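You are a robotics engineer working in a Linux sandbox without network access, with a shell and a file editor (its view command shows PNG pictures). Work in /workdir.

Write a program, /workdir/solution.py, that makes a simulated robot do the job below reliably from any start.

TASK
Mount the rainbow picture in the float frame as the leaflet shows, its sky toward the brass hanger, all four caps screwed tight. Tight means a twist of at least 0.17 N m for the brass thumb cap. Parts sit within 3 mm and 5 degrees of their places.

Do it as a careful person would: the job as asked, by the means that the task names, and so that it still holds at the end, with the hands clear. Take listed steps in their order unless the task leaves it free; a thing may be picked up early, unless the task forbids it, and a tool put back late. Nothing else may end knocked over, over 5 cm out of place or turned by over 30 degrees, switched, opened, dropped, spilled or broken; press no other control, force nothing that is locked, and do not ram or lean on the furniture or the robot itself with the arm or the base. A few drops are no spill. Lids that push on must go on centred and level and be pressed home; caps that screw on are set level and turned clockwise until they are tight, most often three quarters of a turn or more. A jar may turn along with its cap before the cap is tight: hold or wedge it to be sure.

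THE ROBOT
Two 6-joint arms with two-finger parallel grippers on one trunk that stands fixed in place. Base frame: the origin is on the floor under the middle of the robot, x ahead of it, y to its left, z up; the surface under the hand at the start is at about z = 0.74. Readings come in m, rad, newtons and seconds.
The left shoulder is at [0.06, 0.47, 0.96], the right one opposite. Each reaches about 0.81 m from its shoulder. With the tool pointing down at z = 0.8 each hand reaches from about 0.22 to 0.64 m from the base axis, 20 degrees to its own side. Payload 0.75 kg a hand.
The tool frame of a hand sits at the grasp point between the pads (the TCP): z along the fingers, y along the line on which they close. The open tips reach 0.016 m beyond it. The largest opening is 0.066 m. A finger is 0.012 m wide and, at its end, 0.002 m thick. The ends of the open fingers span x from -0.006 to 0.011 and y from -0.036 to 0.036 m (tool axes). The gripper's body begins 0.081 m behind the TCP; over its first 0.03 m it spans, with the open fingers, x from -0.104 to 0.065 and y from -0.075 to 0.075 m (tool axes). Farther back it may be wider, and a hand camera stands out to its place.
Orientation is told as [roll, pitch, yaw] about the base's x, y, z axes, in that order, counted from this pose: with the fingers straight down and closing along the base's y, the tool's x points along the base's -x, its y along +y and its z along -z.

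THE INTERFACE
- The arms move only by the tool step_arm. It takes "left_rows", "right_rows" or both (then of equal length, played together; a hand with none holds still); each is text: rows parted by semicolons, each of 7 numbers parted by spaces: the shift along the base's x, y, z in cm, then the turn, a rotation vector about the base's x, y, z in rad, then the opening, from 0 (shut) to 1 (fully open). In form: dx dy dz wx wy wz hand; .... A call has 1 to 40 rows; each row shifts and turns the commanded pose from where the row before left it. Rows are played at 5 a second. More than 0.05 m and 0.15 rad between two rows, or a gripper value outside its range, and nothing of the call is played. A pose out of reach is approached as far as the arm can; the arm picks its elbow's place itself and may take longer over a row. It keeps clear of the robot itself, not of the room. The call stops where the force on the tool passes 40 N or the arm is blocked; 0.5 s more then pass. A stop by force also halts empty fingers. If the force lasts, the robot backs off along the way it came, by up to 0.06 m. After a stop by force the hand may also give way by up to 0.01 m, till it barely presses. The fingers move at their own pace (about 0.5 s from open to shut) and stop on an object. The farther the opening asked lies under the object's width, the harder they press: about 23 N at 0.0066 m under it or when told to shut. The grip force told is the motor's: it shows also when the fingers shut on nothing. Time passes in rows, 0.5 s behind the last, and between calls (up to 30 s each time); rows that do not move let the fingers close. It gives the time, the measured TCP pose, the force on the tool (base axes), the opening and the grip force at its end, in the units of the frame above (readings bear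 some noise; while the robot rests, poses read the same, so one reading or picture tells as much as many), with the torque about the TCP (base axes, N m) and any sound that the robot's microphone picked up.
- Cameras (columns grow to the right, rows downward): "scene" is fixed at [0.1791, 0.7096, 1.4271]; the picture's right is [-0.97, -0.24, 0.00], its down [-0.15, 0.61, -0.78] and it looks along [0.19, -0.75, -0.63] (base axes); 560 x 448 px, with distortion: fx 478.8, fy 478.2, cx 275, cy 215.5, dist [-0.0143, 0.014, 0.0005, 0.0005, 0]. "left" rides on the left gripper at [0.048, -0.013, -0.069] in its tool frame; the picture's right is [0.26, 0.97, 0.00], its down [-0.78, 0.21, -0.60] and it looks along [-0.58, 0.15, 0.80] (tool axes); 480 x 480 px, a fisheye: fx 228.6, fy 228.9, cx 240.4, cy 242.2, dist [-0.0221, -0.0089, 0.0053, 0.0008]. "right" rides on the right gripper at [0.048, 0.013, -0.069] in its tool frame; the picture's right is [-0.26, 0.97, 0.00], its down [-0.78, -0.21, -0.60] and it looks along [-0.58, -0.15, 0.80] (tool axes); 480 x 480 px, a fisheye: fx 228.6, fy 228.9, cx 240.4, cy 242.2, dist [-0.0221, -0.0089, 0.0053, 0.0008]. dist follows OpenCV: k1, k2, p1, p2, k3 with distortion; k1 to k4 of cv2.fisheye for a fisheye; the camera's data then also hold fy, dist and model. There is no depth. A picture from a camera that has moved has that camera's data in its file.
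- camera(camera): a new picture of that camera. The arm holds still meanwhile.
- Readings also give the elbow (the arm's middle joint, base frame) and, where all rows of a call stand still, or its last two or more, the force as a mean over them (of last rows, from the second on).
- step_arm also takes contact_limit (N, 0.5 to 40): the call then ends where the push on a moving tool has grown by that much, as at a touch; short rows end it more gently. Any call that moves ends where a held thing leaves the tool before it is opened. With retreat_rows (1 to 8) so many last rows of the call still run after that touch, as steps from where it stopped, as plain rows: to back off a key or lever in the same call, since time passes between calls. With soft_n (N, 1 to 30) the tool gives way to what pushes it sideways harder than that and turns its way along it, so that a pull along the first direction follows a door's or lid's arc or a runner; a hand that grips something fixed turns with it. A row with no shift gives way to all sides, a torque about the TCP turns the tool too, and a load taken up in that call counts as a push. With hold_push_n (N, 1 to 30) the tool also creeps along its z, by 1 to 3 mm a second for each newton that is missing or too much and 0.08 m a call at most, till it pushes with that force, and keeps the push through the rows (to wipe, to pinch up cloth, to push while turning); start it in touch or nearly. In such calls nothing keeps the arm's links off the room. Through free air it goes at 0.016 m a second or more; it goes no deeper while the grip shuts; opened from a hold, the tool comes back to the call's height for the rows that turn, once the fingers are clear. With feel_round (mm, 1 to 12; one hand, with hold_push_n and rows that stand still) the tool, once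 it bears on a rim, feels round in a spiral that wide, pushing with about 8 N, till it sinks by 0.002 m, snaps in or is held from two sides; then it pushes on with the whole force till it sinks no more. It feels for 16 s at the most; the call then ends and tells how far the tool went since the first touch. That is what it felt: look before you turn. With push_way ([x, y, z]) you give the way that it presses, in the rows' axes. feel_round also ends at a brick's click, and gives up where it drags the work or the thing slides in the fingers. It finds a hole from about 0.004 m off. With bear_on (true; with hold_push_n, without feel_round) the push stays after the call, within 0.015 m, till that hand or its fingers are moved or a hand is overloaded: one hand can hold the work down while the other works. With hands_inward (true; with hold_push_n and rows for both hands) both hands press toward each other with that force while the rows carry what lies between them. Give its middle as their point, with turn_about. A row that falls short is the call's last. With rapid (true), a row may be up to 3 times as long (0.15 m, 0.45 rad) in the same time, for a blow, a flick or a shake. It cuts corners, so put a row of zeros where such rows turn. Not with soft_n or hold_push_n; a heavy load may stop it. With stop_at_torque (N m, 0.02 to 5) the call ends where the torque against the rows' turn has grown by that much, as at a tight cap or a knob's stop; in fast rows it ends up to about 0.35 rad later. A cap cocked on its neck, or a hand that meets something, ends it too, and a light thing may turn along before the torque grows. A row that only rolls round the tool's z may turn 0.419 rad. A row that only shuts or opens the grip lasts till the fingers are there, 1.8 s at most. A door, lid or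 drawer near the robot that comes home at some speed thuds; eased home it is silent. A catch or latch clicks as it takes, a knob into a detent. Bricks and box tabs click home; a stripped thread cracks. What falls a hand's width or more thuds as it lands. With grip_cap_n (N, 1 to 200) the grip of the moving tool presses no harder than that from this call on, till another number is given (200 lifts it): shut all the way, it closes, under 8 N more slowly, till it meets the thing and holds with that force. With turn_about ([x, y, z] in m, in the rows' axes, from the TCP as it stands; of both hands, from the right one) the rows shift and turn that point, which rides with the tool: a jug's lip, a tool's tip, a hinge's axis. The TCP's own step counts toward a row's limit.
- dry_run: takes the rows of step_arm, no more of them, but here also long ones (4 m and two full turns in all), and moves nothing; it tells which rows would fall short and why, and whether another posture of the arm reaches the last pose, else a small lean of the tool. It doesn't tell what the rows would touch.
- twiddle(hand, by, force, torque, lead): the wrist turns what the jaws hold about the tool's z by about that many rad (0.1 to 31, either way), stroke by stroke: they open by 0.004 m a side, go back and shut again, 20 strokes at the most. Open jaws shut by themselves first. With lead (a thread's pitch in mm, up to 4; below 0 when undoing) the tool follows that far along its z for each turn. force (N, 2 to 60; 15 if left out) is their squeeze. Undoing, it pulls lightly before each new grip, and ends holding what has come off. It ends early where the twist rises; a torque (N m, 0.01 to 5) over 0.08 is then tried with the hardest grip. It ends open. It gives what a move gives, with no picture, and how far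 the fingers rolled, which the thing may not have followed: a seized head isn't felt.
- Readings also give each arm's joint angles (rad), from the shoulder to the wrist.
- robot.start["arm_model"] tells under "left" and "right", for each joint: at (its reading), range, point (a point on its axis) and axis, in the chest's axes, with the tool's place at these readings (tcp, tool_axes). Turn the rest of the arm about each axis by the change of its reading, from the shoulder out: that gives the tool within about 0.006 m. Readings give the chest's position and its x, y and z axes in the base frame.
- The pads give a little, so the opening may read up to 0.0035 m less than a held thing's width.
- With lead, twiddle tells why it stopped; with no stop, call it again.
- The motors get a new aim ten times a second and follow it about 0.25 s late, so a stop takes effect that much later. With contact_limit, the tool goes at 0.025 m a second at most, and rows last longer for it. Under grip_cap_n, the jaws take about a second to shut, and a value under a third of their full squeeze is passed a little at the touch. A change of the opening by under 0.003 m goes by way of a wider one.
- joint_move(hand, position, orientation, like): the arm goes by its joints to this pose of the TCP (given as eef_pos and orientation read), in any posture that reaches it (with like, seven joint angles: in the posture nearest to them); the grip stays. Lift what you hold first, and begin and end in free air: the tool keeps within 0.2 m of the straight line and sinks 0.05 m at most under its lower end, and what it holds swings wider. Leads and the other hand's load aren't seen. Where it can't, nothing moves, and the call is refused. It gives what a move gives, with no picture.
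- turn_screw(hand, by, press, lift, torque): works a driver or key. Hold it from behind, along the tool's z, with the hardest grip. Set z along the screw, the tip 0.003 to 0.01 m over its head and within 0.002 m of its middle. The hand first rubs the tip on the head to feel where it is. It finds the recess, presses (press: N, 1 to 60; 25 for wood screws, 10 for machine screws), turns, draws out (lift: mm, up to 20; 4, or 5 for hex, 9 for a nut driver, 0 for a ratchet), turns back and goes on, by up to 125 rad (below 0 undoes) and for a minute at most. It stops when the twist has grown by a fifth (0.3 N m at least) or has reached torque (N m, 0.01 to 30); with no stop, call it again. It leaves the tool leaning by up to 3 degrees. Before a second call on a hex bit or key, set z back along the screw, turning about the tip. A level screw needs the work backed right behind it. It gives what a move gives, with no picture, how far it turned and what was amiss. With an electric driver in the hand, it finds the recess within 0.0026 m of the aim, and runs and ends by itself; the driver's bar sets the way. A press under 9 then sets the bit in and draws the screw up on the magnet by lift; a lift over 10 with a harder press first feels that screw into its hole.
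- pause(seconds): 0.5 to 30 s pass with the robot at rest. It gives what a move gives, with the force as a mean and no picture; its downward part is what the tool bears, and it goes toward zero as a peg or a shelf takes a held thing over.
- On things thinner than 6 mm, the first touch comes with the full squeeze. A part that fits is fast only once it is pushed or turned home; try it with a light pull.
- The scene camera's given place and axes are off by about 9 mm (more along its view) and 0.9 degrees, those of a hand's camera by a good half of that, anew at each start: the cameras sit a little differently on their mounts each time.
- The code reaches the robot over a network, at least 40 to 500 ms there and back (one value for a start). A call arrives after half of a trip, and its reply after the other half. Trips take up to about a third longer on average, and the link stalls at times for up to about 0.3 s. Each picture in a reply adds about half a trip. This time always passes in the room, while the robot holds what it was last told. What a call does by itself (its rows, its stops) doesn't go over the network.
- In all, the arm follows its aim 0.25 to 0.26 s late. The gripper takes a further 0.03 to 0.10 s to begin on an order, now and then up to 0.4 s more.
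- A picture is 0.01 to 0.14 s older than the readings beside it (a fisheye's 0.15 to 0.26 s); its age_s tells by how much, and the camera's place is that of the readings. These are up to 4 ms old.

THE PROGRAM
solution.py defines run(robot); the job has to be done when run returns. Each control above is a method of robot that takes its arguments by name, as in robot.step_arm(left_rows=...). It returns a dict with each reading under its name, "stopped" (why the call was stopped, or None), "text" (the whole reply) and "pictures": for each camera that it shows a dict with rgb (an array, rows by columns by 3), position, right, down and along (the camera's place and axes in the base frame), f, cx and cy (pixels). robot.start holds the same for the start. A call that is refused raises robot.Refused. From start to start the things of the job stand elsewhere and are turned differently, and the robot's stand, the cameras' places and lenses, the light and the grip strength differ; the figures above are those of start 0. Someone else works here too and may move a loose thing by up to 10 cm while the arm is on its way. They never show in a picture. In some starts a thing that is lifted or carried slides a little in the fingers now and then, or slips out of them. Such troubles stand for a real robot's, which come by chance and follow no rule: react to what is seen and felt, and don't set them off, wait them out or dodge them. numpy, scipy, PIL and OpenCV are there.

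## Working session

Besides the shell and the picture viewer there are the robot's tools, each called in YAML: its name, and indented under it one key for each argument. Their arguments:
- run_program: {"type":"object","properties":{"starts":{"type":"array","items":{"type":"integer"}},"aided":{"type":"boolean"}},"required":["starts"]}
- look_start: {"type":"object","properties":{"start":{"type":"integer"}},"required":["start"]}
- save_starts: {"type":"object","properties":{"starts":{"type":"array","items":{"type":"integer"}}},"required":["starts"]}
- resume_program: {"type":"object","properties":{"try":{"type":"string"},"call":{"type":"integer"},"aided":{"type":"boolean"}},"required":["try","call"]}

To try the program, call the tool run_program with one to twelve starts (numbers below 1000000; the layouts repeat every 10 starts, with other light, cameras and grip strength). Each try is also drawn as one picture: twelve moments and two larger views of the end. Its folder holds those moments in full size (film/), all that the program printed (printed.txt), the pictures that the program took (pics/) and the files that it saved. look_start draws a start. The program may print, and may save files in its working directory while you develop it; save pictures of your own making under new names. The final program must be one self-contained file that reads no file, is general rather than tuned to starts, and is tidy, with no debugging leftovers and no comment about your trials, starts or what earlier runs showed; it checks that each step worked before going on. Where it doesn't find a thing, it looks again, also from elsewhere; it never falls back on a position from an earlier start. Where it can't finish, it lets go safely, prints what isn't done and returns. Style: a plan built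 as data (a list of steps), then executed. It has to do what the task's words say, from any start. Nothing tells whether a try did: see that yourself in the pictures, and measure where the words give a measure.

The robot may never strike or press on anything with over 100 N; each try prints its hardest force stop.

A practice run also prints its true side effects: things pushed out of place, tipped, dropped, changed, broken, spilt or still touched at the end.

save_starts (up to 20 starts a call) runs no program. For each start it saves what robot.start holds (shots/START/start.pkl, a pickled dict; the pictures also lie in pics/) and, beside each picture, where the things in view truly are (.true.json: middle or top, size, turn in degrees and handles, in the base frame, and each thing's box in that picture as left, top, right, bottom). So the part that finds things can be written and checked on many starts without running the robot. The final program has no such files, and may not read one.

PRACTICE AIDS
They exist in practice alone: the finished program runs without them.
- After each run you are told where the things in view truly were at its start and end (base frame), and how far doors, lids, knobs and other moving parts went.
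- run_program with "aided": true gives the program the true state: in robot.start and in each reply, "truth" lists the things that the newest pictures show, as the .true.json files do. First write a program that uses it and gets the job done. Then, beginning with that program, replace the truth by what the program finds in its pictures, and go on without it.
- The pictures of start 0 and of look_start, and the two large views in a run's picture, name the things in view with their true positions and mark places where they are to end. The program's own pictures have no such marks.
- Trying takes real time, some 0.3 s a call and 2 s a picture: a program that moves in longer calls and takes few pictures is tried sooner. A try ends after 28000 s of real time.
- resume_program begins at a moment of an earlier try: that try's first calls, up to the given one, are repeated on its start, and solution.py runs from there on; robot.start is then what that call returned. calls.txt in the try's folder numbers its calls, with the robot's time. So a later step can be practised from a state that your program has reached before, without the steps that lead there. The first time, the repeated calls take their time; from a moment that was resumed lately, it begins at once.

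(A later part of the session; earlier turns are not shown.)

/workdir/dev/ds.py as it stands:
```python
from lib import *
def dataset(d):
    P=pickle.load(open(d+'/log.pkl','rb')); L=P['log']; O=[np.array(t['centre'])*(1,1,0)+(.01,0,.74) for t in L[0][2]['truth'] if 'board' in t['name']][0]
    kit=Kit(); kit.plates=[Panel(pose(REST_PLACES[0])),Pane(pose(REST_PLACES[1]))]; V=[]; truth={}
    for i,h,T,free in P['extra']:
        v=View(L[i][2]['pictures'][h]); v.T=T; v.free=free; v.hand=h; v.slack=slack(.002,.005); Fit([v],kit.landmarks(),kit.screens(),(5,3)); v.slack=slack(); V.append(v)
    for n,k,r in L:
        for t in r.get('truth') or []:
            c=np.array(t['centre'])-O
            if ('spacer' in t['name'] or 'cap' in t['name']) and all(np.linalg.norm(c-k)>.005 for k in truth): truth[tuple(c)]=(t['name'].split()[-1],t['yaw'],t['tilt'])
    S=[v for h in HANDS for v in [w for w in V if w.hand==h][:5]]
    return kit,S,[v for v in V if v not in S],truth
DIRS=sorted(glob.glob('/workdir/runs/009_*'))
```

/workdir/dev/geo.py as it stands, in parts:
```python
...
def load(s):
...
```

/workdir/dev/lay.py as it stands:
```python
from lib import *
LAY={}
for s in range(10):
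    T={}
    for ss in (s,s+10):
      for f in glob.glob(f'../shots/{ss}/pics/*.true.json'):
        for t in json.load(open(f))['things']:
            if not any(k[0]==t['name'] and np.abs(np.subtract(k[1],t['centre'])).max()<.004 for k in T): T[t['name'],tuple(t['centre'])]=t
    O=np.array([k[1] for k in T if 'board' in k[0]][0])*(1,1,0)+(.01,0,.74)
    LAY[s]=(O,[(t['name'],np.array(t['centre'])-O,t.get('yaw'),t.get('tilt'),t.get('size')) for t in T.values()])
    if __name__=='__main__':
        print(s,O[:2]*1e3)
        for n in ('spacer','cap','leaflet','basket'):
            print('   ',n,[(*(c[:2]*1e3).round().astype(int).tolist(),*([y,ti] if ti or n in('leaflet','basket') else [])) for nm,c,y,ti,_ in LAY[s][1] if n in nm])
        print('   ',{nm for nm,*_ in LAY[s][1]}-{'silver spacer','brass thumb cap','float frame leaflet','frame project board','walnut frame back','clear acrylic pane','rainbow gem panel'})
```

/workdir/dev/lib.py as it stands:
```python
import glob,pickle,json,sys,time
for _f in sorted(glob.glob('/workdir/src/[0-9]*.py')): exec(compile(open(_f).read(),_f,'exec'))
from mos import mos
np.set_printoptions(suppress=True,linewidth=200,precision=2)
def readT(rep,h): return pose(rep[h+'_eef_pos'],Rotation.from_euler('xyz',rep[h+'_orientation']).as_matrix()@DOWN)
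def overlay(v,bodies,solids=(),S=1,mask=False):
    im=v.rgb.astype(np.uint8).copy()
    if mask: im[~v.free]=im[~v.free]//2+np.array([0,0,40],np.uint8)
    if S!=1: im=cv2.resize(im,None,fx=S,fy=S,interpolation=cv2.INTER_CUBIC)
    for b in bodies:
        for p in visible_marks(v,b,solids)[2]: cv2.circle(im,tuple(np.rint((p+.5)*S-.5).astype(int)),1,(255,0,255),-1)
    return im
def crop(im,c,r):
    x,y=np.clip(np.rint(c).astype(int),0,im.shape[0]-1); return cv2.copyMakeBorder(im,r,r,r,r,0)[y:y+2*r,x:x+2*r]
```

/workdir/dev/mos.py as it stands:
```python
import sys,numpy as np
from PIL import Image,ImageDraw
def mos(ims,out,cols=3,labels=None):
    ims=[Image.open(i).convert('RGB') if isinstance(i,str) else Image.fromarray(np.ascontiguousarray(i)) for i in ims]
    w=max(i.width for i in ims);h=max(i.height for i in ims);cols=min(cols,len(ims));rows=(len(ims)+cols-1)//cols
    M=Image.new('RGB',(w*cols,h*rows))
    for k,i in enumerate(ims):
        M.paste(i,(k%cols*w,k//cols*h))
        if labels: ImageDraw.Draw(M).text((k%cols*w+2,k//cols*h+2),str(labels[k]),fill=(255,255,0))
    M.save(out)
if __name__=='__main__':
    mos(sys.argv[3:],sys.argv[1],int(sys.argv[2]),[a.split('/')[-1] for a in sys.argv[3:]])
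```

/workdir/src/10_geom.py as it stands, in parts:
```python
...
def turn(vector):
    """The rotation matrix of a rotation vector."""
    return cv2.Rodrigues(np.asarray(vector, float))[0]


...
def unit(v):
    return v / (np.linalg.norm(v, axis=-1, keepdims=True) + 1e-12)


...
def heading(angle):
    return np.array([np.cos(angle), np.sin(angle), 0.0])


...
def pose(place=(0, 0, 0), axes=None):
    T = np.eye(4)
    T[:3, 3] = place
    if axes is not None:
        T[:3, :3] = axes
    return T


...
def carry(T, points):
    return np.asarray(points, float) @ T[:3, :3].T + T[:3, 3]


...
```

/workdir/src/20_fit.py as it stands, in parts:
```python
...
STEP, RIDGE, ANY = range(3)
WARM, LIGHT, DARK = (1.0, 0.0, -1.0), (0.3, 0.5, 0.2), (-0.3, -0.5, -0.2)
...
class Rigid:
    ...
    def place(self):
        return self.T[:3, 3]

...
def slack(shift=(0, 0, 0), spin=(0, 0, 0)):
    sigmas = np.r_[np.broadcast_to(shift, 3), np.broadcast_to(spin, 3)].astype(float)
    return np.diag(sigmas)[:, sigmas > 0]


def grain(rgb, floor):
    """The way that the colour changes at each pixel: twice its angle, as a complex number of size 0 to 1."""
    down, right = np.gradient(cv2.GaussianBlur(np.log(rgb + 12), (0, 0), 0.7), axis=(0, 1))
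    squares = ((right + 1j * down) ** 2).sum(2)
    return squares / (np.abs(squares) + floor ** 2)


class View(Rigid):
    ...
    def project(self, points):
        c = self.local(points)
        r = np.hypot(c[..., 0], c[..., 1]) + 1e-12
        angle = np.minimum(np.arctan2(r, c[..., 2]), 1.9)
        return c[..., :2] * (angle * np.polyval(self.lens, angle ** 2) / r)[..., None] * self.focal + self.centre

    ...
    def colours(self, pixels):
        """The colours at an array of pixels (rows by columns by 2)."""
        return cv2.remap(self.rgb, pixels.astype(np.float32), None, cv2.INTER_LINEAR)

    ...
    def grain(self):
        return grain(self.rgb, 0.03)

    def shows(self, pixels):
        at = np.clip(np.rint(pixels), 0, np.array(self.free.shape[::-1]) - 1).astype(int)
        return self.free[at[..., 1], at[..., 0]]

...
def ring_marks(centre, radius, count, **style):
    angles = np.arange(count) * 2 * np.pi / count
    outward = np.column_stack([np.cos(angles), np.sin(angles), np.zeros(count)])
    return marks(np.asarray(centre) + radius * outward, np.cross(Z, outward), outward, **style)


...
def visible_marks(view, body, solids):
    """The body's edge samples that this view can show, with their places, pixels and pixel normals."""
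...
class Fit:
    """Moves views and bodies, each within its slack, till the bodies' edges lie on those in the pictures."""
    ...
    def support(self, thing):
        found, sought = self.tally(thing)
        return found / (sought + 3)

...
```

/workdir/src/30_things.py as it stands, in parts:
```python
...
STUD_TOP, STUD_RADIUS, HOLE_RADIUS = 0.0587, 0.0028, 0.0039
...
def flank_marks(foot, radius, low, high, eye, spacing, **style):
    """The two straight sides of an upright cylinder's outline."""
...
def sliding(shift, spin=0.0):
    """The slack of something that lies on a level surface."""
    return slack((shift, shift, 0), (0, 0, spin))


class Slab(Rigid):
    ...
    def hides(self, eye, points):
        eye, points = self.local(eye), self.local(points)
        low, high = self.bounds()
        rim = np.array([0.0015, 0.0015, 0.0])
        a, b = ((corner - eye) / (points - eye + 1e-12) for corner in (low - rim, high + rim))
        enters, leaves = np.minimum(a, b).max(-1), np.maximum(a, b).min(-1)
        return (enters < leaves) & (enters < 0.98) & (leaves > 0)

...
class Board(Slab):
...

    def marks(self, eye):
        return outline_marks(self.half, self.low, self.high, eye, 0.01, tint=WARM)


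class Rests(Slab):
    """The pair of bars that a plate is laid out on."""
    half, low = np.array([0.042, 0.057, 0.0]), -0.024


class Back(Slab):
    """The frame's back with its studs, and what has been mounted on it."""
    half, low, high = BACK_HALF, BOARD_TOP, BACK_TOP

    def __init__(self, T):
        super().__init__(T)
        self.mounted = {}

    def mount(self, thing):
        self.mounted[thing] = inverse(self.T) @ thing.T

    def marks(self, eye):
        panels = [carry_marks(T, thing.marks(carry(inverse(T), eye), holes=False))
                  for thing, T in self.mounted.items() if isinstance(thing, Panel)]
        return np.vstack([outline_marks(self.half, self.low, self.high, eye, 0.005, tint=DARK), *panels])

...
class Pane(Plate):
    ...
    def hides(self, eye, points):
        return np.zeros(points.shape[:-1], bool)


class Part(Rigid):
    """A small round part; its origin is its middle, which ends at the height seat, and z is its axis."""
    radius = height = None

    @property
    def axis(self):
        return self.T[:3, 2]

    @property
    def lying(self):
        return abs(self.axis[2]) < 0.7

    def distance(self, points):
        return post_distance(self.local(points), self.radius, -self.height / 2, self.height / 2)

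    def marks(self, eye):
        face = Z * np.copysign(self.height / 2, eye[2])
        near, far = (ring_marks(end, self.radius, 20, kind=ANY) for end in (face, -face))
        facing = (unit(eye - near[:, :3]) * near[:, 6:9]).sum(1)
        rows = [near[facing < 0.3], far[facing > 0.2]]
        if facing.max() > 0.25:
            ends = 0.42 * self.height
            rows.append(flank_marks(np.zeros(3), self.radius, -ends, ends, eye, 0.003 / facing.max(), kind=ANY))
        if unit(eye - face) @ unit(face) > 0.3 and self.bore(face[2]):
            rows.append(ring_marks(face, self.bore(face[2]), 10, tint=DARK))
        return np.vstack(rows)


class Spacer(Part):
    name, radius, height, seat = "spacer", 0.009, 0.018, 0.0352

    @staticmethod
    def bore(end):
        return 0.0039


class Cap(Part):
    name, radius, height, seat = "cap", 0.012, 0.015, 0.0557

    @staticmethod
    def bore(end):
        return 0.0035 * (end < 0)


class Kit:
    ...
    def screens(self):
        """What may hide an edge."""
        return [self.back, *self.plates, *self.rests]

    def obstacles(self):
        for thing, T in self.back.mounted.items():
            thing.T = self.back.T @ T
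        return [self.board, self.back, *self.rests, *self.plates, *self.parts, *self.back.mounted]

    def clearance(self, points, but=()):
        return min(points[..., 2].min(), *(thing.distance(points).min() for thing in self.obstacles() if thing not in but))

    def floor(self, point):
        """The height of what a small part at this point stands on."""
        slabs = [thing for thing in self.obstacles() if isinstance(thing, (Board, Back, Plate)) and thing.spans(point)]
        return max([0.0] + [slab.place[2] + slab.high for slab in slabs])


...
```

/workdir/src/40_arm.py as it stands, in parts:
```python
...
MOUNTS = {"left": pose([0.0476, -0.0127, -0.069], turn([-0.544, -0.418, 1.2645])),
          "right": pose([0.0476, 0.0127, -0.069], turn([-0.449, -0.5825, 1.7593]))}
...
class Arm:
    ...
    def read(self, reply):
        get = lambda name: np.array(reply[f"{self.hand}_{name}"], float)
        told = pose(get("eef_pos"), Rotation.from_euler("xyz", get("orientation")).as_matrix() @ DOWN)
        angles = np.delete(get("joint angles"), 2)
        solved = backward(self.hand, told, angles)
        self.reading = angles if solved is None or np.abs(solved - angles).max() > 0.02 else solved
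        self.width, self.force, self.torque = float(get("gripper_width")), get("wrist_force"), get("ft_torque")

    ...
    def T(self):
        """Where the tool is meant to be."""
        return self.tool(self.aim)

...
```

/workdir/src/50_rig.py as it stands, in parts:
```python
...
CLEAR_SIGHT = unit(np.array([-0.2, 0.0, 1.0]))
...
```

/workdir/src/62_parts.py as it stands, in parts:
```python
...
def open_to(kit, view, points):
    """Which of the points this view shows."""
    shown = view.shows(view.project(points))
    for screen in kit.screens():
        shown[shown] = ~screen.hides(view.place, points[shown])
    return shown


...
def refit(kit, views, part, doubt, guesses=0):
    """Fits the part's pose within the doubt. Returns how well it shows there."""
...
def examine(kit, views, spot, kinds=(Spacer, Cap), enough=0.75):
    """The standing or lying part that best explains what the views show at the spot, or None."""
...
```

View /workdir/start0/pics/000_scene.png

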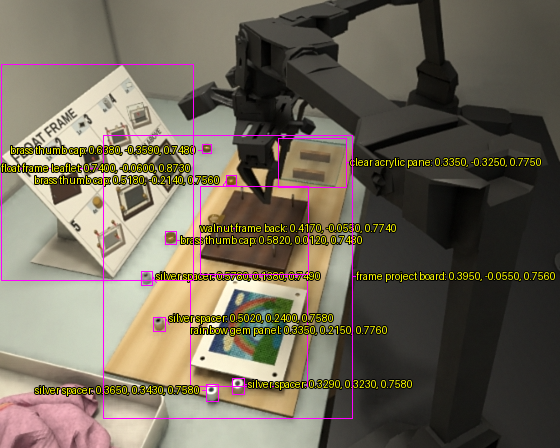

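```bash
cd /workdir/dev && python3 lay.py
```

```text
0 [405. -55.]
    spacer [(-40, 398), (173, 193), (-76, 378), (97, 295)]
    cap [(233, -304), (177, 67), (113, -159), (105, -294)]
    leaflet [(335, -5, -90.0, 0)]
    basket []
    set()
1 [ 455. -105.]
    spacer [(76, 384), (-161, 237), (-14, 144), (128, 213)]
    cap [(-160, 37), (164, -114), (77, -165), (37, -267)]
    leaflet []
    basket []
    set()
2 [405. -55.]
    spacer [(168, 238), (-133, 139), (20, 285), (-143, -50)]
    cap [(138, -206), (122, -415, -178.0, 85), (-141, -124), (24, -434)]
    leaflet [(328, 87, -81.0, 0)]
    basket []
    {'pink t-shirt'}
3 [ 455. -155.]
    spacer [(-140, 136), (171, 228), (-131, 53), (-167, 227)]
    cap [(47, -155), (163, -119), (46, -213), (1, -145)]
    leaflet []
    basket []
    set()
4 [ 505. -105.]
    spacer [(170, 322, -79.0, 90), (131, 206), (186, -64, -89.0, 90), (-156, 298)]
    cap [(111, -277), (-143, -25), (25, -331), (109, -330)]
    leaflet []
    basket []
    set()
5 [455. -55.]
    spacer [(129, 422, -179.0, 90), (189, 237), (148, 360), (-68, 385)]
    cap [(-163, -198), (60, -327), (-9, -392), (57, -146)]
    leaflet []
    basket []
    {'pink t-shirt'}
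6 [405. -55.]
    spacer [(-129, 98), (171, 381, -93.0, 90), (171, 250, -87.0, 90), (32, 184)]
    cap [(-132, -23), (-96, -150), (144, -210), (59, -257)]
    leaflet [(321, -112, -83.0, 0)]
    basket []
    {'pink t-shirt'}
7 [405. -55.]
    spacer [(119, 393), (113, 264), (165, 312), (33, 343)]
    cap [(81, -144), (34, -273), (52, -395), (133, -260)]
    leaflet [(313, 26, -99.0, 0)]
    basket []
    set()
8 [505. -55.]
    spacer [(31, 370), (89, 158), (-37, 421, 0.0, 90), (-150, 47)]
    cap [(27, -144), (42, -219), (33, -290), (166, -94)]
    leaflet []
    basket []
    {'pink t-shirt'}
9 [405. -55.]
    spacer [(141, 185), (83, 250), (174, 339, 92.0, 90), (-12, 157)]
    cap [(-128, -82), (-141, -12), (-119, -129), (-26, -390)]
    leaflet [(321, -62, -95.0, 0)]
    basket []
    {'pink t-shirt'}
```

```bash
cd /workdir/dev && cat > v1.py <<'E'
from ds import *
ims=[];lab=[]
for d in DIRS:
    kit,S,C,truth=dataset(d)
    for c,(k,y,ti) in truth.items():
        c=np.array(c)
        if ti>45 or abs(c[0]-.158)<.008:
            v=min(C,key=lambda v:np.linalg.norm(v.place+v.T[:3,:3]@(MOUNTS[v.hand][:3,:3].T@CLEAR_SIGHT)*.15-c))
            ims.append(cv2.resize(crop(v.rgb.astype(np.uint8),v.project(c),32),None,fx=3,fy=3,interpolation=cv2.INTER_CUBIC)); lab.append('%s %s %s'%(d[-2:],k,np.int32(c*1e3)))
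            w=sorted([w for w in S if open_to(kit,w,c[None])[0]],key=lambda w:np.linalg.norm(w.place-c))[0]
            ims.append(cv2.resize(crop(w.rgb.astype(np.uint8),w.project(c),32),None,fx=3,fy=3,interpolation=cv2.INTER_CUBIC)); lab.append('survey')
mos(ims,'a.png',6,lab)
E
rm -f a.png; python3 v1.py
```

```text
(no output)
```

View /workdir/dev/a.png

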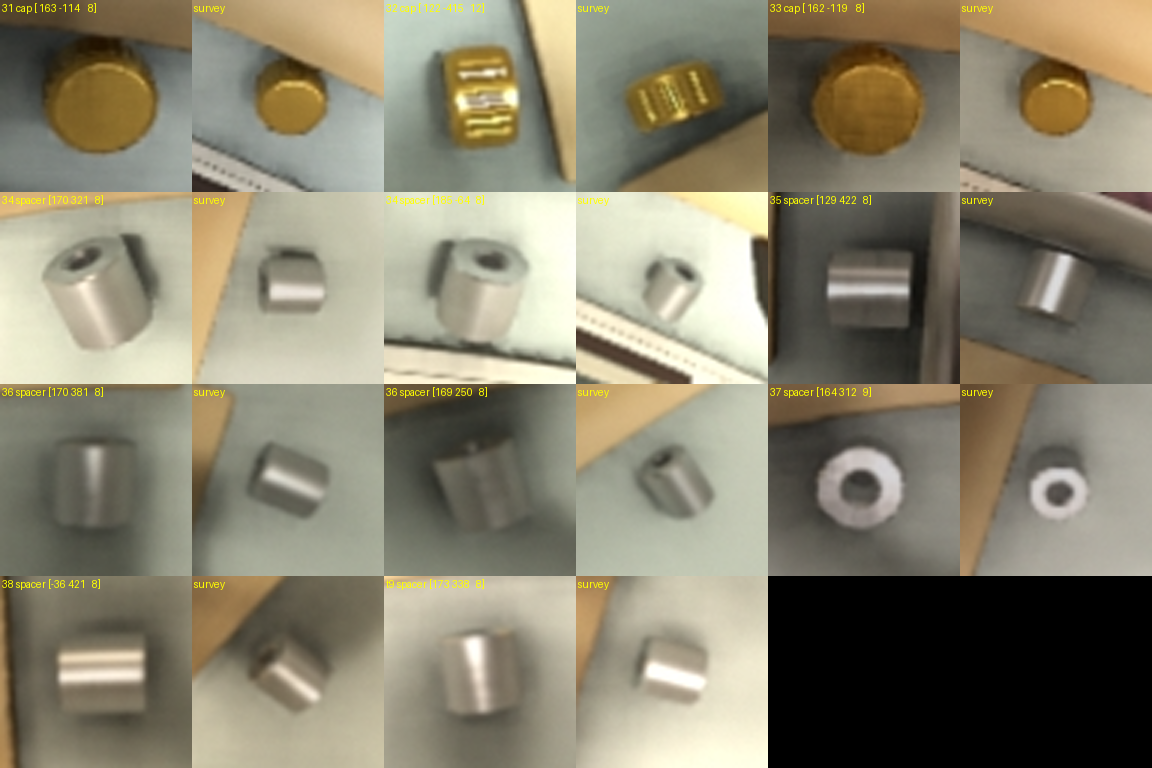

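```bash
cd /workdir/dev && cat > det2.py <<'E'
from ds import *
def best(F,kind,ly):
    g=[p for p in F if p.name==kind and p.lying==ly]; return max(g,key=lambda p:p.shown)
rng=np.random.default_rng(0)
for d in DIRS[int(sys.argv[1])::2]:
    kit,S,C,truth=dataset(d); o=[]; t=time.time()
    for c,(k,y,ti) in truth.items():
        c=np.array(c)
        v=min(C,key=lambda v:np.linalg.norm(v.place+v.T[:3,:3]@(MOUNTS[v.hand][:3,:3].T@CLEAR_SIGHT)*.15-c))
        F=examine(kit,[v],c+rng.normal(size=3)*.003,enough=2)
        if not F: o.append('none'); continue
        p=best(F,k,ti>45); q=best(F,k,not ti>45); w=max(x.shown for x in F if x.name!=k)
        o.append('%s%s %.2f/%.2f/%.2f b%.1f e%.1f'%(k[0],'L'*(ti>45),p.shown,q.shown,w,p.brass,np.linalg.norm(p.place-c)*1e3))
    print(d[-2:],round(time.time()-t),' | '.join(o),flush=True)
E
(OMP_NUM_THREADS=1 python3 det2.py 0 > o0.txt & OMP_NUM_THREADS=1 python3 det2.py 1 > o1.txt; wait); cat o0.txt o1.txt
```

```text
30 1 s 0.72/0.41/0.31 b0.1 e9.2 | s 0.47/0.30/0.27 b0.1 e1.0 | s 0.74/0.38/0.38 b0.1 e0.4 | s 0.75/0.36/0.38 b0.1 e0.2 | c 0.57/0.44/0.48 b1.1 e2.0 | c 0.57/0.48/0.40 b1.2 e1.9 | c 0.54/0.43/0.47 b1.1 e2.5 | c 0.59/0.41/0.46 b1.2 e0.9
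32 1 s 0.51/0.26/0.24 b0.1 e0.9 | s 0.64/0.33/0.28 b0.1 e0.5 | s 0.73/0.39/0.33 b0.1 e0.3 | s 0.65/0.31/0.23 b0.1 e0.7 | c 0.52/0.41/0.44 b0.8 e1.9 | cL 0.37/0.46/0.42 b1.0 e2.1 | c 0.58/0.34/0.46 b1.1 e0.6 | c 0.62/0.40/0.45 b1.0 e1.2
34 1 sL 0.59/0.31/0.35 b0.2 e1.1 | s 0.56/0.30/0.30 b0.6 e0.3 | sL 0.54/0.29/0.36 b0.2 e1.2 | s 0.77/0.27/0.32 b0.1 e0.3 | c 0.53/0.39/0.37 b1.1 e1.2 | c 0.60/0.36/0.47 b1.3 e0.9 | c 0.43/0.38/0.45 b1.1 e2.3 | c 0.53/0.40/0.44 b1.1 e2.6
36 1 s 0.65/0.29/0.24 b0.1 e0.1 | sL 0.40/0.20/0.34 b0.2 e1.2 | sL 0.30/0.22/0.21 b0.1 e4.1 | s 0.73/0.28/0.23 b0.1 e0.2 | c 0.65/0.39/0.43 b1.3 e1.7 | c 0.64/0.44/0.49 b1.2 e0.9 | c 0.63/0.37/0.44 b1.0 e8.7 | c 0.57/0.43/0.46 b1.1 e0.8
38 1 s 0.76/0.42/0.40 b0.2 e0.2 | s 0.60/0.36/0.33 b0.6 e0.8 | sL 0.48/0.27/0.37 b0.3 e3.7 | s 0.65/0.29/0.30 b0.2 e0.7 | c 0.57/0.38/0.40 b1.2 e1.7 | c 0.57/0.40/0.38 b1.3 e2.0 | c 0.55/0.42/0.39 b1.3 e2.3 | c 0.64/0.41/0.39 b1.4 e2.0
31 1 s 0.73/0.36/0.40 b0.0 e0.4 | s 0.74/0.54/0.39 b-0.0 e0.3 | s 0.75/0.32/0.30 b0.1 e0.3 | s 0.60/0.36/0.27 b0.1 e0.7 | c 0.64/0.48/0.50 b1.0 e8.8 | c 0.66/0.43/0.45 b1.0 e1.1 | c 0.57/0.45/0.45 b1.0 e1.8 | c 0.43/0.47/0.46 b1.0 e2.2
33 1 s 0.44/0.23/0.21 b0.3 e0.4 | s 0.65/0.38/0.32 b0.2 e1.3 | s 0.40/0.35/0.28 b0.4 e0.5 | s 0.68/0.31/0.28 b0.2 e9.2 | c 0.68/0.46/0.48 b1.2 e0.7 | c 0.59/0.45/0.43 b1.2 e0.7 | c 0.62/0.39/0.46 b1.2 e0.8 | c 0.65/0.45/0.50 b1.1 e0.8
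35 1 sL 0.42/0.18/0.34 b0.2 e1.6 | s 0.54/0.38/0.28 b0.1 e0.9 | s 0.54/0.30/0.25 b0.1 e0.0 | s 0.72/0.37/0.27 b0.1 e0.4 | c 0.64/0.48/0.46 b1.1 e8.5 | c 0.57/0.37/0.41 b1.1 e1.7 | c 0.41/0.35/0.37 b1.1 e2.6 | c 0.55/0.39/0.43 b1.1 e2.1
37 1 s 0.74/0.42/0.31 b0.1 e0.5 | s 0.74/0.34/0.32 b0.1 e0.4 | s 0.75/0.38/0.26 b0.1 e0.7 | s 0.71/0.37/0.33 b0.1 e0.3 | c 0.59/0.39/0.48 b1.1 e2.2 | c 0.56/0.40/0.43 b1.1 e2.8 | c 0.60/0.37/0.47 b1.1 e0.9 | c 0.53/0.43/0.45 b0.8 e2.6
t9 1 s 0.48/0.33/0.24 b0.2 e0.5 | s 0.79/0.37/0.32 b0.2 e0.4 | sL 0.29/0.18/0.30 b0.2 e8.5 | s 0.77/0.34/0.30 b0.2 e0.3 | c 0.44/0.29/0.42 b1.3 e2.7 | c 0.59/0.38/0.43 b1.1 e2.4 | c 0.48/0.36/0.43 b1.3 e0.6 | c 0.62/0.41/0.44 b1.2 e0.8
```

```bash
cd /workdir/dev && cat > v1.py <<'E'
from ds import *
ims=[];lab=[]
for d in DIRS[2:8]:
    kit,S,C,truth=dataset(d)
    for c,(k,y,ti) in list(truth.items()):
        c=np.array(c)
        if k=='cap' and len(ims)<15 and (len(ims)<4 or c[0]>.05):
            v=min(C,key=lambda v:np.linalg.norm(v.place+v.T[:3,:3]@(MOUNTS[v.hand][:3,:3].T@CLEAR_SIGHT)*.15-c))
            p=Cap(pose(c,turn(Y*1.57) @ turn(X*1.57) if ti>45 else None))
            ims.append(crop(overlay(v,[p],S=5),v.project(c)*5+2,115)); lab.append('%s %s %s'%(d[-2:],k,np.int32(c*1e3)))
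mos(ims,'a.png',5,lab)
E
rm -f a.png; python3 v1.py; python3 -c "
import json
for t in json.load(open('../shots/2/pics/000_right.true.json'))['things']+json.load(open('../shots/2/pics/000_scene.true.json'))['things']:
    if 'cap' in t['name']: print(t)
" | head -5; ls ../runs/008_start0/pics | tr '\n' ' '
```

```text
{'name': 'brass thumb cap', 'centre': [0.543, -0.261, 0.756], 'size': [0.024, 0.024, 0.015], 'yaw': -19.0, 'tilt': 0, 'foot_top_z': [0.749, 0.764], 'box': [192, 247, 205, 261]}
{'name': 'brass thumb cap', 'centre': [0.527, -0.47, 0.752], 'size': [0.024, 0.024, 0.015], 'yaw': -178.0, 'tilt': 85, 'foot_top_z': [0.735, 0.768]}
{'name': 'brass thumb cap', 'centre': [0.264, -0.179, 0.756], 'size': [0.024, 0.024, 0.015], 'yaw': 9.0, 'tilt': 0, 'foot_top_z': [0.749, 0.764], 'box': [177, 92, 196, 108]}
{'name': 'brass thumb cap', 'centre': [0.429, -0.489, 0.748], 'size': [0.024, 0.024, 0.015], 'yaw': 33.0, 'tilt': 0, 'foot_top_z': [0.74, 0.755], 'box': [89, 225, 100, 237]}
{'name': 'brass thumb cap', 'centre': [0.543, -0.261, 0.756], 'size': [0.024, 0.024, 0.015], 'yaw': -19.0, 'tilt': 0, 'foot_top_z': [0.749, 0.764], 'box': [397, 246, 410, 260]}
000_left.json 000_left.png 000_right.json 000_right.png 000_scene.json 000_scene.png 002_left.json 002_left.png 005_left.json 005_left.png 008_left.json 008_left.png 010_left.json 010_left.png 013_right.json 013_right.png 015_right.json 015_right.png 018_right.json 018_right.png 020_right.json 020_right.png 026_right.json 026_right.png 029_right.json 029_right.png 031_right.json 031_right.png 033_right.json 033_right.png 038_right.json 038_right.png 041_right.json 041_right.png 043_right.json 043_right.png 045_right.json 045_right.png 051_right.json 051_right.png 061_right.json 061_right.png 071_right.json 071_right.png 080_right.json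 080_right.png 089_right.json 089_right.png 098_right.json 098_right.png 106_right.json 106_right.png 115_right.json 115_right.png 124_right.json 124_right.png 132_right.json 132_right.png 140_right.json 140_right.png 149_right.json 149_right.png 157_right.json 157_right.png 165_right.json 165_right.png 175_right.json 175_right.png 176_left.json 176_left.png 178_right.json 178_right.png 179_left.json 179_left.png 181_right.json 181_right.png 182_left.json 182_left.png 184_right.json 184_right.png 185_left.json 185_left.png 
```

View /workdir/dev/a.png

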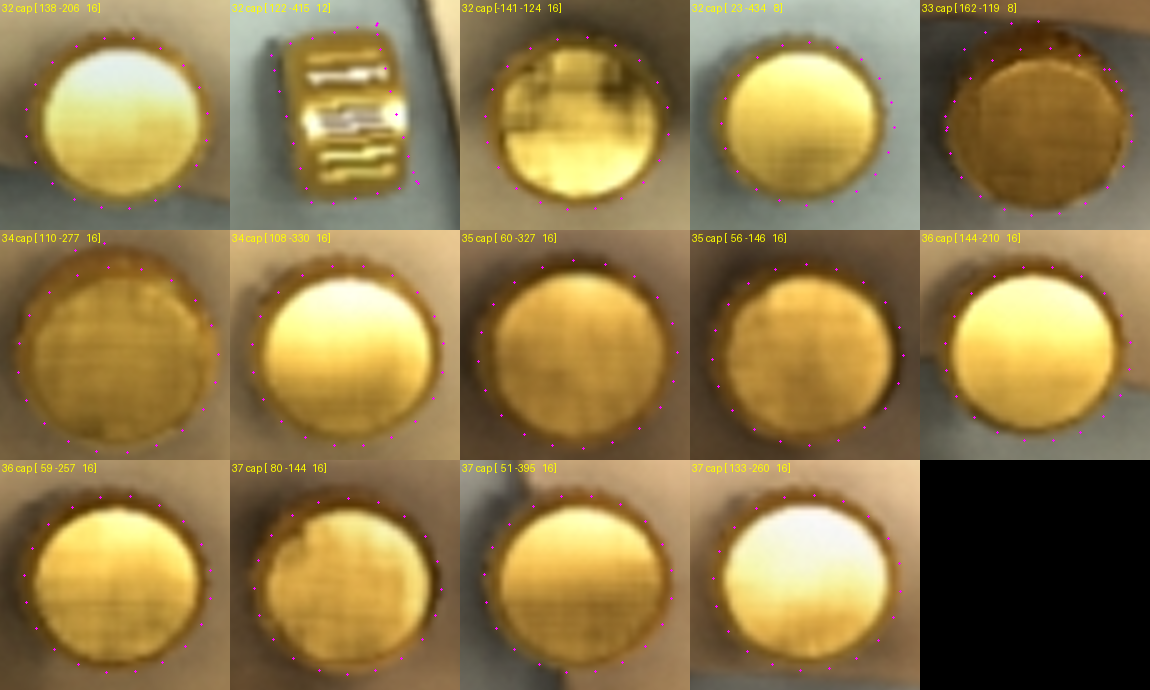

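```bash
cd /workdir/dev && cat > v1.py <<'E'
from lib import *
from PIL import Image
ims=[];lab=[]
for n in ('020','026','029','033','041','045','051','157'):
    im=np.array(Image.open(f'../runs/008_start0/pics/{n}_right.png').convert('RGB'))
    ims.append(cv2.resize(im[150:310,160:320],None,fx=2,fy=2,interpolation=cv2.INTER_CUBIC)); lab.append(n)
mos(ims,'a.png',4,lab)
E
rm -f a.png; python3 v1.py
```

```text
(no output)
```

View /workdir/dev/a.png

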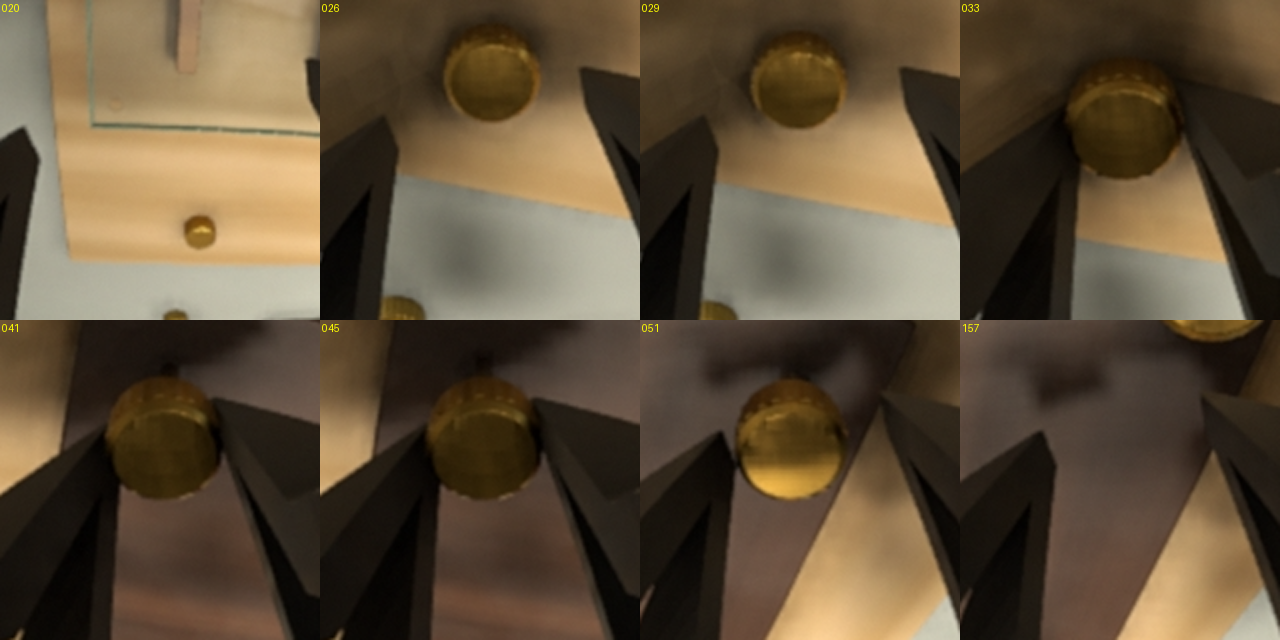

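```bash
cd /workdir && python3 - <<'E'
import re
s=open('src/30_things.py').read()
a=s.index("    def marks(self, eye):\n        face = Z")
b=s.index("class Spacer(Part):")
s=s[:a]+'''    def marks(self, eye):
        face = Z * np.copysign(self.height / 2, eye[2])
        inset, sight = face - unit(face) * self.chamfer, unit(eye - face)
        rim = ring_marks(face, self.radius - self.chamfer, 20, kind=ANY)
        near, far = (ring_marks(end, self.radius, 20, kind=ANY) for end in (inset, -inset))
        facing, endwise = rim[:, 6:9] @ sight, sight @ unit(face)
        if endwise < 0.45:
            rows = [rim[facing < -0.2], ring_marks(-face, self.radius - self.chamfer, 20, kind=ANY)[facing > 0.2]]
        else:
            rows = [rim, near[(facing < 0) & (self.chamfer > 0.001)], far[facing > (self.chamfer < 0.001) * 0.2]]
        if facing.max() > 0.25:
            ends = 0.9 * abs(inset[2])
            rows.append(flank_marks(np.zeros(3), self.radius, -ends, ends, eye, 0.0025 / facing.max(), kind=ANY))
        if endwise > 0.3 and self.bore(face[2]):
            rows.append(ring_marks(face, self.bore(face[2]), 10, tint=DARK))
        return np.vstack(rows)


'''+s[b:]
s=s.replace('radius = height = None','radius = height = chamfer = None')
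s=s.replace('name, radius, height, seat = "spacer", 0.009, 0.018, 0.0352','name, radius, height, chamfer, seat = "spacer", 0.009, 0.018, 0.0003, 0.0352')
s=s.replace('name, radius, height, seat = "cap", 0.012, 0.015, 0.0557','name, radius, height, chamfer, seat = "cap", 0.0118, 0.015, 0.002, 0.0557')
open('src/30_things.py','w').write(s)
E
cd dev; cat > prof.py <<'E'
from ds import *
import os
if not os.path.exists('D.pkl'):
    D=[dataset(d) for d in DIRS]; pickle.dump(D,open('D.pkl','wb'))
D=pickle.load(open('D.pkl','rb'))
def ev(kind,ly):
    rng=np.random.default_rng(0); sc=[];er=[]
    for kit,S,C,truth in D:
        for c,(k,y,ti) in truth.items():
            if k!=kind.name or (ti>45)!=ly: continue
            c=np.array(c); v=min(C,key=lambda v:np.linalg.norm(v.place+v.T[:3,:3]@(MOUNTS[v.hand][:3,:3].T@CLEAR_SIGHT)*.15-c))
            c[2]=kit.floor(c)+(kind.radius if ly else kind.height/2)
            p=kind(pose(c+rng.normal(size=3)*(.002,.002,0),turn(Z*np.radians(y+90))@turn(Y*np.pi/2) if ly else None))
            sc.append(refit(kit,[v],p,sliding(.004,.2*ly),60)); er.append(np.linalg.norm(p.place-c)*1e3)
    return np.array(sc),np.array(er)
if __name__=='__main__':
  for kind,Rs,Cs in((Cap,(.0114,.0117,.012),(.0012,.0016,.002,.0024)),(Spacer,(.0087,.009,.0093),(0,.0003,.0006,.0009))):
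    for R in Rs:
        o=[]
        for c in Cs:
            kind.radius,kind.chamfer=R,c; s,e=ev(kind,False); s2,e2=ev(kind,True); o.append('%.3f/%.2f e%.1f/%.1f L%.2f'%(s.mean(),s.min(),e.mean(),e.max(),s2.mean()))
        print(kind.name,R,' | '.join(o))
E
python3 prof.py
```

```text
cap 0.0114 0.679/0.53 e0.5/1.1 L0.62 | 0.649/0.46 e0.6/1.4 L0.64 | 0.577/0.49 e1.0/1.5 L0.63 | 0.533/0.48 e1.3/2.1 L0.64
cap 0.0117 0.677/0.58 e0.4/1.3 L0.51 | 0.688/0.57 e0.4/1.0 L0.52 | 0.644/0.50 e0.6/1.5 L0.57 | 0.563/0.47 e1.1/1.7 L0.59
cap 0.012 0.658/0.58 e0.8/2.2 L0.67 | 0.689/0.58 e0.4/1.3 L0.55 | 0.690/0.57 e0.4/1.0 L0.53 | 0.635/0.50 e0.5/1.3 L0.67
spacer 0.0087 0.681/0.41 e0.4/1.1 L0.52 | 0.677/0.43 e0.5/1.1 L0.53 | 0.635/0.42 e0.6/1.4 L0.55 | 0.559/0.41 e0.7/1.6 L0.54
spacer 0.009 0.657/0.43 e0.5/1.1 L0.51 | 0.685/0.43 e0.4/1.1 L0.52 | 0.682/0.44 e0.5/1.2 L0.54 | 0.638/0.44 e0.6/1.4 L0.54
spacer 0.0093 0.594/0.40 e0.5/1.1 L0.49 | 0.654/0.45 e0.4/1.0 L0.49 | 0.684/0.43 e0.4/1.0 L0.51 | 0.681/0.42 e0.5/1.1 L0.51
```

```bash
cd /workdir && python3 - <<'E'
s=open('src/30_things.py').read()
s=s.replace('"spacer", 0.009, 0.018, 0.0003,','"spacer", 0.009, 0.018, 0.0004,').replace('"cap", 0.0118, 0.015, 0.002,','"cap", 0.0119, 0.015, 0.0018,')
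s=s.replace('''        return min(points[..., 2].min(), *(thing.distance(points).min() for thing in self.obstacles() if thing not in but))
''','''        """Each point's distance from the table and the things on it."""
        return np.min([points[..., 2], *(thing.distance(points) for thing in self.obstacles() if thing not in but)], axis=0)
''')
s=s.replace('''    def marks(self, eye):
        face = Z''','''    def skin(self):
        rings = [ring_marks(Z * self.height * level, self.radius, 12) for level in (-0.4, 0.0, 0.4)]
        return carry(self.T, np.vstack(rings)[:, :3])

    def marks(self, eye):
        face = Z''')
open('src/30_things.py','w').write(s)
E
cat > src/62_parts.py <<'E'


CELL = 0.0015
WORK_PLACE = np.array([[-0.2, -0.51], [0.28, 0.51]])


def open_to(kit, view, points):
    """Which of the points this view shows."""
    shown = view.shows(view.project(points))
    for screen in kit.screens():
        shown[shown] = ~screen.hides(view.place, points[shown])
    return shown


@functools.cache
def outline_kernels():
    """The grain of each way that a small part looks from above."""
    steps = np.arange(-11, 12) * CELL
    offsets, kernels = steps + 1j * steps[:, None], []
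    band = lambda distance, size: np.exp(-0.5 * ((np.abs(distance) - size) / CELL) ** 2)
    for radii in ((HOLE_RADIUS, Spacer.radius), (Cap.radius - Cap.chamfer / 2,)):
        kernels.append(sum(band(offsets, radius) for radius in radii) * np.exp(2j * np.angle(offsets)))
    for kind, axis in itertools.product((Spacer, Cap), np.exp(1j * np.arange(8) * np.pi / 8)):
        along, across = (offsets / axis).real, (offsets / axis).imag
        ends = band(along, kind.height / 2) * (np.abs(across) < kind.radius)
        kernels.append((ends - band(across, kind.radius) * (np.abs(along) < kind.height / 2)) * axis ** 2)
    return [kernel / np.abs(kernel).sum() for kernel in kernels]


def outline_scores(kit, views, points):
    """For a level grid of points, how much the edges round each look like a small part's outline."""
    total = weight = 0
    for view in views:
        sight = view.place - points
        distance = np.linalg.norm(sight, axis=2)
        steepness = sight[..., 2] / distance
        share = open_to(kit, view, points) * (steepness > 0.45) * (0.2 * steepness / distance) ** 2
        total, weight = total + share * grain(view.colours(view.project(points)), 0.03), weight + share
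    edges = total / (weight + 0.05)
    return np.max([sum(cv2.filter2D(part(edges).copy(), -1, part(kernel)) for part in (np.real, np.imag))
                   for kernel in outline_kernels()], axis=0)


def likely_spots(kit, views, area, count):
    """The places in the area that most look as if a small part were there."""
    grid = np.dstack(np.meshgrid(*(np.arange(*span, CELL) for span in area.T), 0.0))
    score = np.max([outline_scores(kit, views, grid + Z * height) for height in (0.01, 0.017, 0.025, 0.045)], axis=0)
    peaks = (score == ndimage.maximum_filter(score, 15)) & (score > 0.24)
    return grid[peaks][np.argsort(-score[peaks])[:count]]


def likeness(kit, views, part):
    """From 0 to 1: how well the edges in the views run along the part's outline."""
    agreement = []
    for view in views:
        _, _, pixels, normals = visible_marks(view, part, kit.screens())
        columns, rows = np.rint(pixels).astype(int).T
        agreement += list((view.grain[rows, columns] * (normals @ (1, -1j)) ** 2).real)
    return np.sum(agreement) / (len(agreement) + 8)


def colours_at(kit, views, points):
    """The logs of the colours that the views show at the points."""
    return np.log(8 + np.vstack([view.colours(view.project(points[None]))[0][open_to(kit, view, points)] for view in views]))


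def refit(kit, views, part, doubt, guesses=40):
    """Fits the part's pose within the doubt. Returns how well it shows there."""
    part.slack = doubt
    nearest = min(np.linalg.norm(view.place - part.place) for view in views)
    reach = int(np.clip(2.5 * np.abs(doubt[:3]).max() * views[0].focal[0] / nearest, 5, 24))
    fit = Fit(views, [part], kit.screens(), (reach, 4, 2), guesses)
    part.slack = slack()
    return (fit.support(part) + likeness(kit, views, part)) / 2


def plausible(kit, views, part):
    """Whether the part has the right colour, rests on something and is inside nothing."""
    inner = part.place + 0.6 * (part.skin() - part.place)
    warmth = colours_at(kit, views, inner) @ WARM
    foot = part.place[2] - (part.radius if part.lying else part.height / 2)
    return (len(warmth) > 0 and (np.quantile(warmth, 0.7) > 0.74) == isinstance(part, Cap)
            and abs(kit.floor(part.place) - foot) < 0.001 and kit.clearance(part.skin()).min() > -0.002)


def examine(kit, views, spot, kinds):
    """The standing or lying part that best explains what the views show at the spot, or None."""
    spot = spot * (1, 1, 0)
    top = spot + Z * (kit.floor(spot) + 0.014)
    views = [view for view in views if open_to(kit, view, top[None])[0]]
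    views = sorted(views, key=lambda view: np.linalg.norm((view.place - top) * (1.5, 1.5, 1)))[:3]
    floors = {kit.floor(spot + heading(angle) * 0.012) for angle in np.arange(4) * np.pi / 2}
    best = None
    for yaw in (None, *np.arange(8) * np.pi / 8) if views else ():
        for kind, floor in itertools.product(kinds, floors):
            if yaw is None:
                part, doubt = kind(pose(spot + Z * (floor + kind.height / 2))), sliding(0.004)
            else:
                part = kind(pose(spot + Z * (floor + kind.radius), turn(Z * yaw) @ turn(Y * np.pi / 2)))
                doubt = sliding(0.005, 0.15)
            part.shown = refit(kit, views, part, doubt, 75)
            if (best is None or part.shown > best.shown) and plausible(kit, views, part):
                best = part
        if best and best.shown > 0.62:
            break
    return best
E
cd dev; cat > det.py <<'E'
from ds import *
D=pickle.load(open('D.pkl','rb'))
for d,(kit,S,C,truth) in list(zip(DIRS,D))[int(sys.argv[1])::2]:
    t=time.time(); sp=likely_spots(kit,S,WORK_PLACE,60); fp=[]; o={}
    for i,s in enumerate(sp):
        p=examine(kit,S,s,(Spacer,Cap))
        if not p: continue
        c=min(truth,key=lambda c:np.linalg.norm((c-p.place)[:2]))
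        if np.linalg.norm((c-p.place)[:2])<.015:
            if c in o and o[c][0]>p.shown: continue
            k,y,ti=truth[c]; v=min(C,key=lambda v:np.linalg.norm(v.place+v.T[:3,:3]@(MOUNTS[v.hand][:3,:3].T@CLEAR_SIGHT)*.15-c)); q=examine(kit,[v],p.place,(Spacer,Cap))
            f=lambda p:'-' if not p else '%s%.2f e%.0f'%('!'*int(p.name!=k or p.lying!=(ti>45)),p.shown,np.linalg.norm(p.place-c)*1e3)
            o[c]=(p.shown,'%s%s#%d %s/%s'%(k[0],'L'*(ti>45),i,f(p),f(q)))
        else: fp.append((round(p.shown,2).item(),p.name[0]+'L'*int(p.lying),*np.int32(p.place[:2]*1e3).tolist()))
    print(d[-2:],round(time.time()-t),len(o),' | '.join(x[1] for x in o.values()),'\n     fp',sorted(fp)[::-1][:3],flush=True)
E
(OMP_NUM_THREADS=1 python3 det.py 0 > o0.txt & OMP_NUM_THREADS=1 python3 det.py 1 > o1.txt; wait); cat o0.txt o1.txt
```

```text
30 23 8 c#0 0.79 e1/0.73 e1 | s#1 0.79 e0/0.79 e0 | c#7 0.81 e1/0.75 e1 | c#3 0.78 e1/0.70 e1 | c#4 0.74 e1/0.76 e1 | s#5 0.66 e0/0.75 e0 | s#9 0.68 e1/0.42 e1 | s#10 0.78 e0/0.76 e0 
     fp [(0.51, 'sL', -135, 178), (0.48, 'sL', -134, 281), (0.48, 'sL', -135, 220)]
32 23 8 c#0 0.76 e1/0.72 e1 | c#1 0.76 e1/0.69 e1 | c#2 0.58 e1/0.65 e1 | s#3 0.72 e1/0.67 e0 | s#4 0.71 e0/0.74 e0 | cL#5 0.67 e1/0.68 e0 | s#7 0.72 e0/0.74 e0 | s#9 0.63 e1/0.53 e1 
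     fp [(0.51, 'sL', -135, 178), (0.49, 'sL', -135, 249), (0.46, 'sL', -135, 272)]
34 28 7 c#0 0.74 e1/0.72 e1 | s#1 0.79 e0/0.81 e0 | c#2 0.74 e1/0.62 e1 | c#3 0.72 e1/0.73 e1 | c#4 0.75 e1/0.57 e1 | s#5 0.70 e1/0.64 e0 | sL#44 0.59 e1/0.57 e1 
     fp [(0.51, 'sL', -135, 255), (0.5, 'sL', -135, 236), (0.49, 'sL', -136, 276)]
36 25 8 s#0 0.77 e0/0.74 e0 | s#1 0.74 e1/0.80 e0 | c#2 0.74 e1/0.75 e1 | c#3 0.76 e1/0.74 e1 | c#4 0.72 e1/0.69 e1 | c#5 0.75 e1/0.71 e1 | sL#7 0.61 e1/0.34 e4 | sL#27 0.66 e1/0.37 e4 
     fp [(0.5, 'sL', -135, 178), (0.45, 'sL', -134, 277), (0.41, 'sL', -134, 298)]
38 24 8 c#0 0.76 e1/0.67 e1 | s#1 0.57 e0/0.74 e0 | s#2 0.75 e0/0.74 e1 | c#3 0.69 e1/0.70 e1 | s#4 0.69 e1/0.67 e1 | c#5 0.70 e1/0.68 e1 | c#6 0.72 e1/0.67 e1 | sL#56 0.60 e1/0.56 e4 
     fp [(0.5, 'sL', -135, 226), (0.49, 'sL', -135, 178), (0.47, 'sL', -135, 250)]
31 23 8 c#0 0.77 e1/0.74 e1 | s#1 0.75 e0/0.71 e0 | c#2 !0.61 e7/0.79 e1 | s#3 0.74 e0/0.82 e0 | c#4 0.75 e1/0.67 e1 | s#5 0.73 e0/0.78 e0 | c#6 0.73 e1/0.74 e1 | s#7 0.72 e1/0.68 e1 
     fp [(0.5, 'sL', -135, 253), (0.49, 'sL', -135, 218), (0.45, 'sL', -117, 257)]
33 26 8 s#0 0.83 e0/0.46 e0 | c#1 0.81 e1/0.71 e1 | c#2 0.78 e1/0.71 e1 | s#3 0.76 e0/0.45 e1 | c#4 0.73 e1/0.61 e1 | c#5 0.76 e1/0.76 e1 | s#7 0.66 e1/0.62 e1 | s#10 0.73 e0/0.68 e0 
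     fp [(0.53, 'sL', -136, 179), (0.43, 'sL', -117, 270), (0.41, 'sL', -135, 243)]
35 28 8 c#0 0.73 e1/0.68 e1 | c#1 0.69 e1/0.68 e1 | c#2 0.76 e1/0.69 e1 | s#3 0.74 e1/0.58 e1 | c#4 0.71 e1/0.64 e1 | s#5 0.75 e1/0.54 e9 | s#14 0.70 e0/0.73 e0 | sL#20 0.55 e7/0.56 e3 
     fp [(0.51, 'sL', -135, 178), (0.48, 'sL', -135, 218), (0.47, 'sL', -135, 257)]
37 26 8 s#0 0.73 e0/0.74 e0 | c#1 0.76 e1/0.68 e1 | c#2 0.74 e1/!0.52 e2 | c#3 0.74 e1/0.70 e1 | c#4 0.75 e1/0.72 e1 | s#5 0.76 e1/0.80 e0 | s#6 0.72 e0/0.73 e0 | s#7 0.70 e1/0.79 e1 
     fp [(0.52, 'sL', -135, 257), (0.51, 'sL', -135, 280), (0.49, 'sL', -134, 223)]
t9 23 8 c#0 0.69 e1/0.64 e1 | c#1 0.73 e1/0.67 e1 | c#2 0.74 e1/0.61 e1 | s#3 0.71 e1/0.80 e0 | s#4 0.61 e0/0.79 e0 | c#6 0.75 e1/0.69 e1 | s#7 0.64 e1/0.55 e1 | sL#30 0.51 e2/0.38 e7 
     fp [(0.5, 'sL', -135, 178), (0.45, 'sL', -135, 280), (0.43, 'sL', -134, 252)]
```

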